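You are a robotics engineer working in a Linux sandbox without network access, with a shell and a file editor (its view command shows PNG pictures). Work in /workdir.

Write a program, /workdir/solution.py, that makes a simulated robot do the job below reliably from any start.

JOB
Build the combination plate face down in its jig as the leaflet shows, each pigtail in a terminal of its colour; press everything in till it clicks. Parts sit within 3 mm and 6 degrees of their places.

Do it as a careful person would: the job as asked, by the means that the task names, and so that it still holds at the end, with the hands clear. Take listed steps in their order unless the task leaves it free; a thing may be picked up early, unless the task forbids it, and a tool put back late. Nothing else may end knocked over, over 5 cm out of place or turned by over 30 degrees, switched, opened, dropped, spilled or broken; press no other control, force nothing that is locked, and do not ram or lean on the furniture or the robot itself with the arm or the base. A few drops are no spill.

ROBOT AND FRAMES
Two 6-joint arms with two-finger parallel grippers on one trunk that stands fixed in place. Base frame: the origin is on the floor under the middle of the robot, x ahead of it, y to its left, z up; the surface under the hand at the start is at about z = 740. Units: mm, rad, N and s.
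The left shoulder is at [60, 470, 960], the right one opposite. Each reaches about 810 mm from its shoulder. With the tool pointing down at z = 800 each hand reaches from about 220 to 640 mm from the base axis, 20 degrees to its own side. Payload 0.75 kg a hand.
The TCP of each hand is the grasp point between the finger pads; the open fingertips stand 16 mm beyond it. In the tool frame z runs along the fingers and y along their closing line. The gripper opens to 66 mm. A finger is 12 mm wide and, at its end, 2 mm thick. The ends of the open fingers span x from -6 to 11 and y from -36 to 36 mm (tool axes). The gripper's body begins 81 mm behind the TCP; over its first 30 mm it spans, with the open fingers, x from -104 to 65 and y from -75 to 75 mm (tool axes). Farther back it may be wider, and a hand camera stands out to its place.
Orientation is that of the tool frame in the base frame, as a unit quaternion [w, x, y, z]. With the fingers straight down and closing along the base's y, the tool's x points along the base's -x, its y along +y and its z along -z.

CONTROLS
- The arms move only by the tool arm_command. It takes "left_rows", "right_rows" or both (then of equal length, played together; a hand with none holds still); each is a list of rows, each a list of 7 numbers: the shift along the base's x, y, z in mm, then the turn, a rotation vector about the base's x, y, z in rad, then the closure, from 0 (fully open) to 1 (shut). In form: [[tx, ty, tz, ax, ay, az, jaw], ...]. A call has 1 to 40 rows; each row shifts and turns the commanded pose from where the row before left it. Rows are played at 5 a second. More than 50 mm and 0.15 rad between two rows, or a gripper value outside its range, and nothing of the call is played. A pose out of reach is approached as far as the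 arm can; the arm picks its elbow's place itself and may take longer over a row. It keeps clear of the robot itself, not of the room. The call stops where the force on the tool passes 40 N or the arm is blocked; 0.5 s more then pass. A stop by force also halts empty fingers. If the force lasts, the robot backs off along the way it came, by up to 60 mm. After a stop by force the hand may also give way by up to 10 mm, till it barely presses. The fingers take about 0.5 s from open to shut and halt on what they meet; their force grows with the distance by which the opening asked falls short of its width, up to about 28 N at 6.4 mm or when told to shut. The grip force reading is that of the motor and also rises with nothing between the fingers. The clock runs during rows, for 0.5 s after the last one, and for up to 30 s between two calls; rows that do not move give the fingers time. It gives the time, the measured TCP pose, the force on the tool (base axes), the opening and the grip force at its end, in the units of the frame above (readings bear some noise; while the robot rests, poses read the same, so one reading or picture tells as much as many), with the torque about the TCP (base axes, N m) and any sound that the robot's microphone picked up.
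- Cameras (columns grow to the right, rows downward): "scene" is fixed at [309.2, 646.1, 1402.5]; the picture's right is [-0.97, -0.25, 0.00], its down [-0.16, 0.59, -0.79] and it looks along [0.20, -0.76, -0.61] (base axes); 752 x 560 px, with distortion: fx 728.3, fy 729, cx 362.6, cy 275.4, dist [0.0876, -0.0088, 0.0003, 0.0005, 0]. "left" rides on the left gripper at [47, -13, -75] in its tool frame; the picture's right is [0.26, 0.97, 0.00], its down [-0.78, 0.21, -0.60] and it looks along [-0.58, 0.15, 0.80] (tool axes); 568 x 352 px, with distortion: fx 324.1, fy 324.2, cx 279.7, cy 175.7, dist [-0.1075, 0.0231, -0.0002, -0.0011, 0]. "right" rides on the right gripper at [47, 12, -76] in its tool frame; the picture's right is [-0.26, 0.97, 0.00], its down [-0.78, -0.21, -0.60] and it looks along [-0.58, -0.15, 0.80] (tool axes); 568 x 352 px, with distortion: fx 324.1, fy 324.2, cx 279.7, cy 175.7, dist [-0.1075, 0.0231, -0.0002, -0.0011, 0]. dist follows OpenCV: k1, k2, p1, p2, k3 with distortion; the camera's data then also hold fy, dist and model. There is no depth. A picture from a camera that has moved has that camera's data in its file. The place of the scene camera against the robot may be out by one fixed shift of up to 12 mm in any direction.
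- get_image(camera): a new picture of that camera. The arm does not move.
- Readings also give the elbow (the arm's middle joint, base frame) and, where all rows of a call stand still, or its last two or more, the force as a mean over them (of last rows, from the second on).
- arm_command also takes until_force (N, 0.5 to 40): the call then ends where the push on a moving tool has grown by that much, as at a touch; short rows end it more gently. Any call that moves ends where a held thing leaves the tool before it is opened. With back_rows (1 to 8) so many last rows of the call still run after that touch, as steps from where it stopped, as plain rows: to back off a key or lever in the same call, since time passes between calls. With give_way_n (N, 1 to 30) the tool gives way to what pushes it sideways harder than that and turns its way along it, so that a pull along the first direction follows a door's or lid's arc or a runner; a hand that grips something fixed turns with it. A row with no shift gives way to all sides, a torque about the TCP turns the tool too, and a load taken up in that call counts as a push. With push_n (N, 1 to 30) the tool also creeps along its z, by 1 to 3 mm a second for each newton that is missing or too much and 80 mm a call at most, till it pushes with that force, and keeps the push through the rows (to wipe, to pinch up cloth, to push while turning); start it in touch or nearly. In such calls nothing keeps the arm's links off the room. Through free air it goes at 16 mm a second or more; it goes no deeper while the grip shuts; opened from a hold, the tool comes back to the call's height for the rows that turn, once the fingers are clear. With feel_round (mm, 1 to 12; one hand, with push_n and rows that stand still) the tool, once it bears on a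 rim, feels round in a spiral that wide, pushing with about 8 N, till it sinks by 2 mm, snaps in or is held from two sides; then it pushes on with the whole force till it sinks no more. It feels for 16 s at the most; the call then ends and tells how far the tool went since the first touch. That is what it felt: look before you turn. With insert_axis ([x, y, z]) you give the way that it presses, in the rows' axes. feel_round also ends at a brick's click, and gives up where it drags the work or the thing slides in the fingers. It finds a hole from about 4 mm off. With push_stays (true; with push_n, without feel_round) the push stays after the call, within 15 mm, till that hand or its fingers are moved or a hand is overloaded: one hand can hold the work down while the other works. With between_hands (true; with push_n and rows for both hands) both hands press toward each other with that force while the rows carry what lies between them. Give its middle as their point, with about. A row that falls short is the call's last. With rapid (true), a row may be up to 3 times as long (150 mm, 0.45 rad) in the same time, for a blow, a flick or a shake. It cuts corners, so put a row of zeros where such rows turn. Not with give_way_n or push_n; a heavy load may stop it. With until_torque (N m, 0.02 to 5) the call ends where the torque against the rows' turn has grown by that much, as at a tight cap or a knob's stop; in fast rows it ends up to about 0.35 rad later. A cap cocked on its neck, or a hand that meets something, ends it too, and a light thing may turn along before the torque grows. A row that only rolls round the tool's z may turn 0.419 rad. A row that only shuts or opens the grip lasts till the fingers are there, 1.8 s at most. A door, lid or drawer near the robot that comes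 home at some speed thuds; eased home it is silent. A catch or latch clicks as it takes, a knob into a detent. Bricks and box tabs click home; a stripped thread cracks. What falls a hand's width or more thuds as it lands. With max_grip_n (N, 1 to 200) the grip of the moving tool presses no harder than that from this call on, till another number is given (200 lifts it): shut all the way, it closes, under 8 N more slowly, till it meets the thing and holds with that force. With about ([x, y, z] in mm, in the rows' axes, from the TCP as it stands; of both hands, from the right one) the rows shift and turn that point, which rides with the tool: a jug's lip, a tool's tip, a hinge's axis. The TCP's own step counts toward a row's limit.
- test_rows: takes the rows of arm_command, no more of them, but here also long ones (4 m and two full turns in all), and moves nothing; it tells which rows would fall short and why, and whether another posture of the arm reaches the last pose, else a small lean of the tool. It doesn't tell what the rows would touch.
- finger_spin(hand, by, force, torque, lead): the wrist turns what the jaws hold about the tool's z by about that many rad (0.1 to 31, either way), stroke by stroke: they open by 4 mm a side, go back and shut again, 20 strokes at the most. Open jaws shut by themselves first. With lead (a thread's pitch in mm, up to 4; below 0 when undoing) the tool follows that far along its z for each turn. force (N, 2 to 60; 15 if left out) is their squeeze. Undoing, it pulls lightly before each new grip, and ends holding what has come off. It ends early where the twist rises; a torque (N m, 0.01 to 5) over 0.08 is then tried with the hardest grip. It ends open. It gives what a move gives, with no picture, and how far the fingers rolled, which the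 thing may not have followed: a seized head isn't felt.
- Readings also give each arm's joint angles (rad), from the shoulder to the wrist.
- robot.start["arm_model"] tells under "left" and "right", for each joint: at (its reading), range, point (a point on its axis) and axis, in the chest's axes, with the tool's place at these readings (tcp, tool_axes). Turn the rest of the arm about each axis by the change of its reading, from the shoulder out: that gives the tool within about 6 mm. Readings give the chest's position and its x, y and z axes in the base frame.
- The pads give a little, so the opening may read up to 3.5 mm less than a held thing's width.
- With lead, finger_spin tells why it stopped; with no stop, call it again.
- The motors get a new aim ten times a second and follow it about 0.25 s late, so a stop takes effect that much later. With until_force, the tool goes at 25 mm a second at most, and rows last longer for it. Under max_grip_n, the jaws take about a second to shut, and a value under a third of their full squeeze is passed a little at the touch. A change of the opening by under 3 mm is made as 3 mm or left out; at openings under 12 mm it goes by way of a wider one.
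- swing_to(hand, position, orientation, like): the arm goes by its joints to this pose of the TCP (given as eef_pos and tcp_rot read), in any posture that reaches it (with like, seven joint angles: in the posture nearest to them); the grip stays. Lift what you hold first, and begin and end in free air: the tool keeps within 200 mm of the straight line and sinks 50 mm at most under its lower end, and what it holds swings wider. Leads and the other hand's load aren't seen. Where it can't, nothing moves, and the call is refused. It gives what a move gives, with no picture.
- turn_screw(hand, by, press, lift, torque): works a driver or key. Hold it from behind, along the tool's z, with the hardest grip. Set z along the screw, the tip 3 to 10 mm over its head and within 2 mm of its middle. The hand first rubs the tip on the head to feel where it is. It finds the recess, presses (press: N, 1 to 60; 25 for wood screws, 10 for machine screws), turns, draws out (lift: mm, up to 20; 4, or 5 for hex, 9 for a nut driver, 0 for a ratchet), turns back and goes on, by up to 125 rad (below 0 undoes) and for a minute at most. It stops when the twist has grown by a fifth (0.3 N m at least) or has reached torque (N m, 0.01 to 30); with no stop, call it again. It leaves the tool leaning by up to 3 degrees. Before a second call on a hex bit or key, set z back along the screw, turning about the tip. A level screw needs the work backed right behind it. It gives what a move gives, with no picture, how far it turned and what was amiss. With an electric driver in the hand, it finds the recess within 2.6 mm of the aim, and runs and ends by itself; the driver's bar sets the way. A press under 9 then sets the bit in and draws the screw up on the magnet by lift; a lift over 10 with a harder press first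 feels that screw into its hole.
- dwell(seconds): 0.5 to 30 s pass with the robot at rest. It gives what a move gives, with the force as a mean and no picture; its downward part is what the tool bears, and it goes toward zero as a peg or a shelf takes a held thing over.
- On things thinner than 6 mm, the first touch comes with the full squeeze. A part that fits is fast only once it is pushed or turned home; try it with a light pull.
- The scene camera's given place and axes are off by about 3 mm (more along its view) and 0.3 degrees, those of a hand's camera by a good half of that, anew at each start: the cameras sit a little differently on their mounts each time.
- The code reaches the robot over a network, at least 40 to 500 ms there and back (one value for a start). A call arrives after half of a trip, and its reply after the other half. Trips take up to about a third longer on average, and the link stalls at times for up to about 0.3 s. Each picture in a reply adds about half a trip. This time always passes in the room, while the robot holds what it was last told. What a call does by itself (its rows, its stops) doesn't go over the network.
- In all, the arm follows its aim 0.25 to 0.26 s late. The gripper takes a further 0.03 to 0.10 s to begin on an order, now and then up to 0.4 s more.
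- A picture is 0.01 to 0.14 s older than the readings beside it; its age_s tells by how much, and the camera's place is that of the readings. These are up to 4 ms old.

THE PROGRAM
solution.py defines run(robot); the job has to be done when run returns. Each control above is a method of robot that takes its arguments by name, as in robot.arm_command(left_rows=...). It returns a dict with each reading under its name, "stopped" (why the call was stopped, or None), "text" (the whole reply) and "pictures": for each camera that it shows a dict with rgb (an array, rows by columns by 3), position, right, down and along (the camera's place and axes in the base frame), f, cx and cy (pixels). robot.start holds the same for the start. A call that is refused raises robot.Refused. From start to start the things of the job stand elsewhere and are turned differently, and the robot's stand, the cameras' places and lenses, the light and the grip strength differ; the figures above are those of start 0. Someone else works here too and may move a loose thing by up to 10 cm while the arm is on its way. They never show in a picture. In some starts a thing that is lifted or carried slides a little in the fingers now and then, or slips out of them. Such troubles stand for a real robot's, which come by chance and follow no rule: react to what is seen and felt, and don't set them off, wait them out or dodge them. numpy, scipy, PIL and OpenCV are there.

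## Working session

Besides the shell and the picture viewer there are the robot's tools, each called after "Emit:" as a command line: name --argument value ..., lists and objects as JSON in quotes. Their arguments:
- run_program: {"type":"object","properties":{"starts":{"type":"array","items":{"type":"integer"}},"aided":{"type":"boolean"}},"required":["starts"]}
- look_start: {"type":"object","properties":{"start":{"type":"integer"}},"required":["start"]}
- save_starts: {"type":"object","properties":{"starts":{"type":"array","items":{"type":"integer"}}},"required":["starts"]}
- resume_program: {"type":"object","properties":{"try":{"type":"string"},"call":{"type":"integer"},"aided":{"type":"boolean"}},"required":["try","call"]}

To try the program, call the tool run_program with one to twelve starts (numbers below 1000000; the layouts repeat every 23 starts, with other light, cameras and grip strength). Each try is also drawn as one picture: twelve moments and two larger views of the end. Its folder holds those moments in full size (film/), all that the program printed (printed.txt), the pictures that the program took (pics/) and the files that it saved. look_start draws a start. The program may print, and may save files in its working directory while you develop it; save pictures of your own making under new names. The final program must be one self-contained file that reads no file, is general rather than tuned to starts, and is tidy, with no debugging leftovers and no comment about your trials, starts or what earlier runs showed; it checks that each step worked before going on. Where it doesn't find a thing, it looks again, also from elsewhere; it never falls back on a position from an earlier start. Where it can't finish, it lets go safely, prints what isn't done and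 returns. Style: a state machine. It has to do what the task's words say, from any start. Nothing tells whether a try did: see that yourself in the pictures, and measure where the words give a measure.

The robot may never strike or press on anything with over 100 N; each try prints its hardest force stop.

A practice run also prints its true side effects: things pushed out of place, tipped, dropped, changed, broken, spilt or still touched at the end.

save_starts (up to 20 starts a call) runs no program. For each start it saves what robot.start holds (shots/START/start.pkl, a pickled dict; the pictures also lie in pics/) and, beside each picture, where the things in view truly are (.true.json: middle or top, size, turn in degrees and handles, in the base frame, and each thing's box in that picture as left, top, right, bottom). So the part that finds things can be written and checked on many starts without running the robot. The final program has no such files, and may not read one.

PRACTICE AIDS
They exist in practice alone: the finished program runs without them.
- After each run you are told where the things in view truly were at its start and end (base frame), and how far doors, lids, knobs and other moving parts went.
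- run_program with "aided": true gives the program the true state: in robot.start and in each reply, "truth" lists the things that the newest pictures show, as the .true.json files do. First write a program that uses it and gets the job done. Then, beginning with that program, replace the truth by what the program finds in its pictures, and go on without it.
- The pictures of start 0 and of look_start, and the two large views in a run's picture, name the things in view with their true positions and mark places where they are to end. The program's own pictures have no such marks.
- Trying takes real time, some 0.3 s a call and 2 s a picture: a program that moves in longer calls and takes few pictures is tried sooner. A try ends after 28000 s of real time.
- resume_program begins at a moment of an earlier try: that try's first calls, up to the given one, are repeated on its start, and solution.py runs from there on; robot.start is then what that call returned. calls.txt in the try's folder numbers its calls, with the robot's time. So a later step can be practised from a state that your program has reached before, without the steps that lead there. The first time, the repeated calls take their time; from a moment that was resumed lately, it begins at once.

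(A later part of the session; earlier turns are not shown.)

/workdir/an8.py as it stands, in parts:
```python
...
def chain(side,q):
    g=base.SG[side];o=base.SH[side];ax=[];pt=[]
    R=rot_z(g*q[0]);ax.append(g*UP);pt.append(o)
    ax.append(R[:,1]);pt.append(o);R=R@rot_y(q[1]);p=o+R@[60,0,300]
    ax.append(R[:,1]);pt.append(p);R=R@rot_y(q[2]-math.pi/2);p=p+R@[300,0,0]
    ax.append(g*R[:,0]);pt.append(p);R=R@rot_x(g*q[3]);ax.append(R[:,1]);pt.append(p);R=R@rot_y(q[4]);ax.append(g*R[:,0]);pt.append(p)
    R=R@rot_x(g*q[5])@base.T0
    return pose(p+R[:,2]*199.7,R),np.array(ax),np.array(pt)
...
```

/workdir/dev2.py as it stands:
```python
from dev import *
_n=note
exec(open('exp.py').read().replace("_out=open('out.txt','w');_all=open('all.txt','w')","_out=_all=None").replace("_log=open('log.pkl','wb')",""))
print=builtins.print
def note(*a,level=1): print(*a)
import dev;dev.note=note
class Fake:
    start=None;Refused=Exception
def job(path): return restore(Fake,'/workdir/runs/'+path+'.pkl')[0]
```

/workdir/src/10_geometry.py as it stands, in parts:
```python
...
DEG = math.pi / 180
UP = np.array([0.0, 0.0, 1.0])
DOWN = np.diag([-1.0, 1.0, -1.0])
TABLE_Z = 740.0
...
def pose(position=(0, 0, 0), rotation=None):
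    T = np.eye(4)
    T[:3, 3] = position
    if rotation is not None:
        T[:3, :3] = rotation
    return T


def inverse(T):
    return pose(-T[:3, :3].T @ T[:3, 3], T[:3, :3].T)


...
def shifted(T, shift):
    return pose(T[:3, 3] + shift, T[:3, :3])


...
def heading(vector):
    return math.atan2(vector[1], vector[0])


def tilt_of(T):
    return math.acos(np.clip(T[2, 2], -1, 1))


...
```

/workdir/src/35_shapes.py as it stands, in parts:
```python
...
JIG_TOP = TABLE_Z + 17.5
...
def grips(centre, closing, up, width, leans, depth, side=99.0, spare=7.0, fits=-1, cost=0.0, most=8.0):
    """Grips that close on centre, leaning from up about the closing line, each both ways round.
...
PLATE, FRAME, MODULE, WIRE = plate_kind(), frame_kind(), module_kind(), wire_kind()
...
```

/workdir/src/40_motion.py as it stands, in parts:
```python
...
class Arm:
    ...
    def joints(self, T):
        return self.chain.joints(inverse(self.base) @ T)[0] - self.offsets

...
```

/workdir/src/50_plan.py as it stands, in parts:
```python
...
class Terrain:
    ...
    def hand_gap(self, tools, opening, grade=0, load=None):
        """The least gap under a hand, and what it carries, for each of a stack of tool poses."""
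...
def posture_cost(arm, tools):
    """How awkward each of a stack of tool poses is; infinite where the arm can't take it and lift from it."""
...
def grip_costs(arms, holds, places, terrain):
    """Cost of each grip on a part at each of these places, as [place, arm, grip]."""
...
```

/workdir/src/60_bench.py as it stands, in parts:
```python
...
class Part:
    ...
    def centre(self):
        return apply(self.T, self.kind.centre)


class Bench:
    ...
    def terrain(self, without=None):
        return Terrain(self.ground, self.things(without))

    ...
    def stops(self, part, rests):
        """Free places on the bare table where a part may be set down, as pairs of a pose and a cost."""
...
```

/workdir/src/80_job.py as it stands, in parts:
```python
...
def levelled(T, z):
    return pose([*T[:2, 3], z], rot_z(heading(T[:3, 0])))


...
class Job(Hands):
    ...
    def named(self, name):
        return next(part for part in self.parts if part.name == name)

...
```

View /workdir/v/h.png

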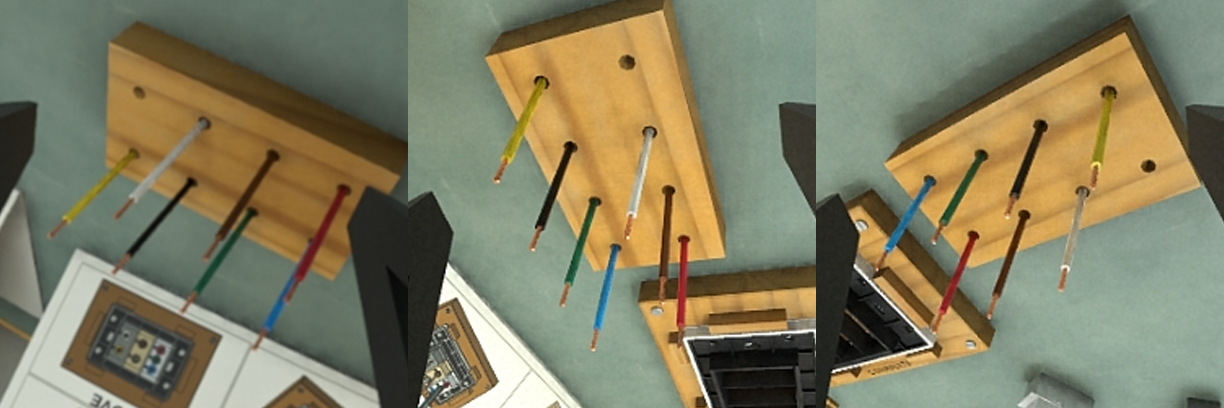

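```bash
cd /workdir && cat > d1.py <<'E'
from dev2 import *
J=job('034_start12/ck303')
fr,pl=J.named('frame'),J.named('plate')
print(fr.T[:3,3],heading(fr.T[:3,0])/DEG,tilt_of(fr.T)/DEG)
ter=J.terrain(fr);seats=[levelled(pl.T,JIG_TOP+2)@t for t in J.frame_turns]
def show(name,Ts):
    c=grip_costs(J.arms,FRAME.grips,Ts,ter).min(0)
    for a in range(2):
        ok=np.nonzero(np.isfinite(c[a]))[0]
        print(name,J.arms[a].side,[(FRAME.grips[k].width,int(FRAME.grips[k].T[1,3].round()),round(tilt_of(FRAME.grips[k].T@pose(rotation=DOWN))/DEG),round(float(c[a,k]),1)) for k in ok[np.argsort(c[a,ok])][:8]],len(ok))
show('src',[fr.T]);show('seat',seats)
st=J.stops(fr,FRAME.rests);print(len(st),[(T[:2,3],c) for T,c in st[::12]])
print([(p.name,p.centre.round()) for p in J.parts if p.kind is not WIRE])
h=ter.height;im=cv2.applyColorMap(np.clip((h-TABLE_Z)*3+(h>TABLE_Z)*40,0,255).astype(np.uint8),cv2.COLORMAP_JET)
cv2.imwrite('v/h.png',cv2.resize(im[::-1,::-1][150:800,150:1250],None,fx=.7,fy=.7))
E
python3 d1.py
```

```text
[586.38 227.14 751.71] 2.8087622321918233 10.361340454289126
src right [] 0
src left [(53, 7, 10, 0.0), (53, 8, 5, 0.0), (53, -4, 5, 0.0), (53, -16, 5, 0.1), (3.4, -37, 5, 0.1), (3.4, 37, 5, 0.1), (53, -15, 0, 0.1), (53, -5, 10, 0.1)] 110
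seat right [(3.4, -37, 20, 0.3), (3.4, 37, 20, 0.3), (3.4, 37, 25, 0.4), (3.4, -37, 25, 0.4), (3.4, -37, 20, 0.5), (3.4, 37, 20, 0.5), (3.4, 37, 15, 0.5), (3.4, -37, 15, 0.5)] 42
seat left [(3.4, -37, 35, 1.0), (3.4, 37, 35, 1.0), (3.4, 37, 35, 1.0), (3.4, -37, 35, 1.0), (3.4, 37, 40, 1.1), (3.4, -37, 40, 1.1), (3.4, -37, 40, 1.2), (3.4, 37, 40, 1.2)] 8
36 [(array([ 322., -232.]), np.float64(1.0928711232708266)), (array([ 436., -246.]), np.float64(1.2001319632500982)), (array([320., 236.]), np.float64(1.3647165429293868))]
[('frame', array([586., 229., 759.])), ('plate', array([540., -25., 763.])), ('upright', array([306.,  16., 758.])), ('upright', array([ 408., -123.,  757.])), ('upright', array([389., -23., 757.]))]
```

View /workdir/v/h.png

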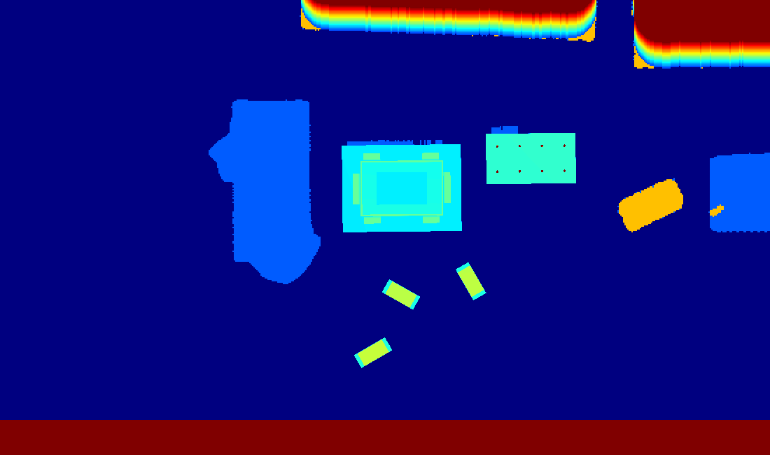

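```bash
cd /workdir && cat > d1.py <<'E'
from dev2 import *
J=job('034_start12/ck303')
fr,pl=J.named('frame'),J.named('plate')
ter=J.terrain(fr);seat=levelled(pl.T,JIG_TOP+2);a=J.arms[0]
print(seat[:3,3],a.offsets/DEG)
for g in FRAME.grips[:34]:
    T=seat@g.T
    if T[1,2]>0.3:
        q,d=a.chain.joints(inverse(a.base)@T);q2,d2=a.chain.joints(inverse(a.base)@shifted(T,25*UP))
        print(round(tilt_of(T@pose(rotation=DOWN))/DEG),q,d.round(),d2.round(),posture_cost(a,T).round(1),[ter.hand_gap(T,o,k).round(1) for o,k in ((53,0),(65,0),(65,1))])
E
python3 d1.py
```

```text
[540.45 -24.67 759.5 ] [ 0.48 -0.22 -0.2   0.24 -1.47 -0.05]
40 [ 0.57  1.08  0.86  0.75  0.92 -1.39] 573.0 572.0 1.1 [np.float64(4.5), np.float64(2.6), np.float64(-2.3)]
40 [0.56 1.08 0.89 0.76 0.92 1.73] 570.0 570.0 1.2 [np.float64(-37.0), np.float64(-37.0), np.float64(-39.9)]
35 [ 0.59  1.1   0.78  0.61  0.98 -1.26] 581.0 581.0 0.9 [np.float64(4.5), np.float64(3.0), np.float64(-2.3)]
35 [0.59 1.1  0.81 0.62 0.97 1.86] 578.0 578.0 1.0 [np.float64(-21.5), np.float64(-21.5), np.float64(-26.8)]
30 [ 0.62  1.14  0.66  0.49  1.07 -1.14] 590.0 590.0 0.9 [np.float64(4.5), np.float64(3.3), np.float64(-2.3)]
30 [0.61 1.13 0.7  0.49 1.05 1.98] 587.0 587.0 0.9 [np.float64(-9.9), np.float64(-9.9), np.float64(-19.6)]
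25 [ 0.64  1.22  0.49  0.37  1.19 -1.04] 599.0 600.0 inf [np.float64(4.5), np.float64(3.5), np.float64(-2.3)]
25 [0.63 1.19 0.56 0.38 1.16 2.08] 596.0 597.0 inf [np.float64(-3.0), np.float64(-3.0), np.float64(-7.5)]
20 [ 0.66  1.35  0.21  0.28  1.37 -0.94] 610.0 611.0 inf [np.float64(4.5), np.float64(3.7), np.float64(-2.3)]
20 [0.65 1.35 0.21 0.28 1.37 2.19] 606.0 607.0 inf [np.float64(4.2), np.float64(3.3), np.float64(-2.3)]
```

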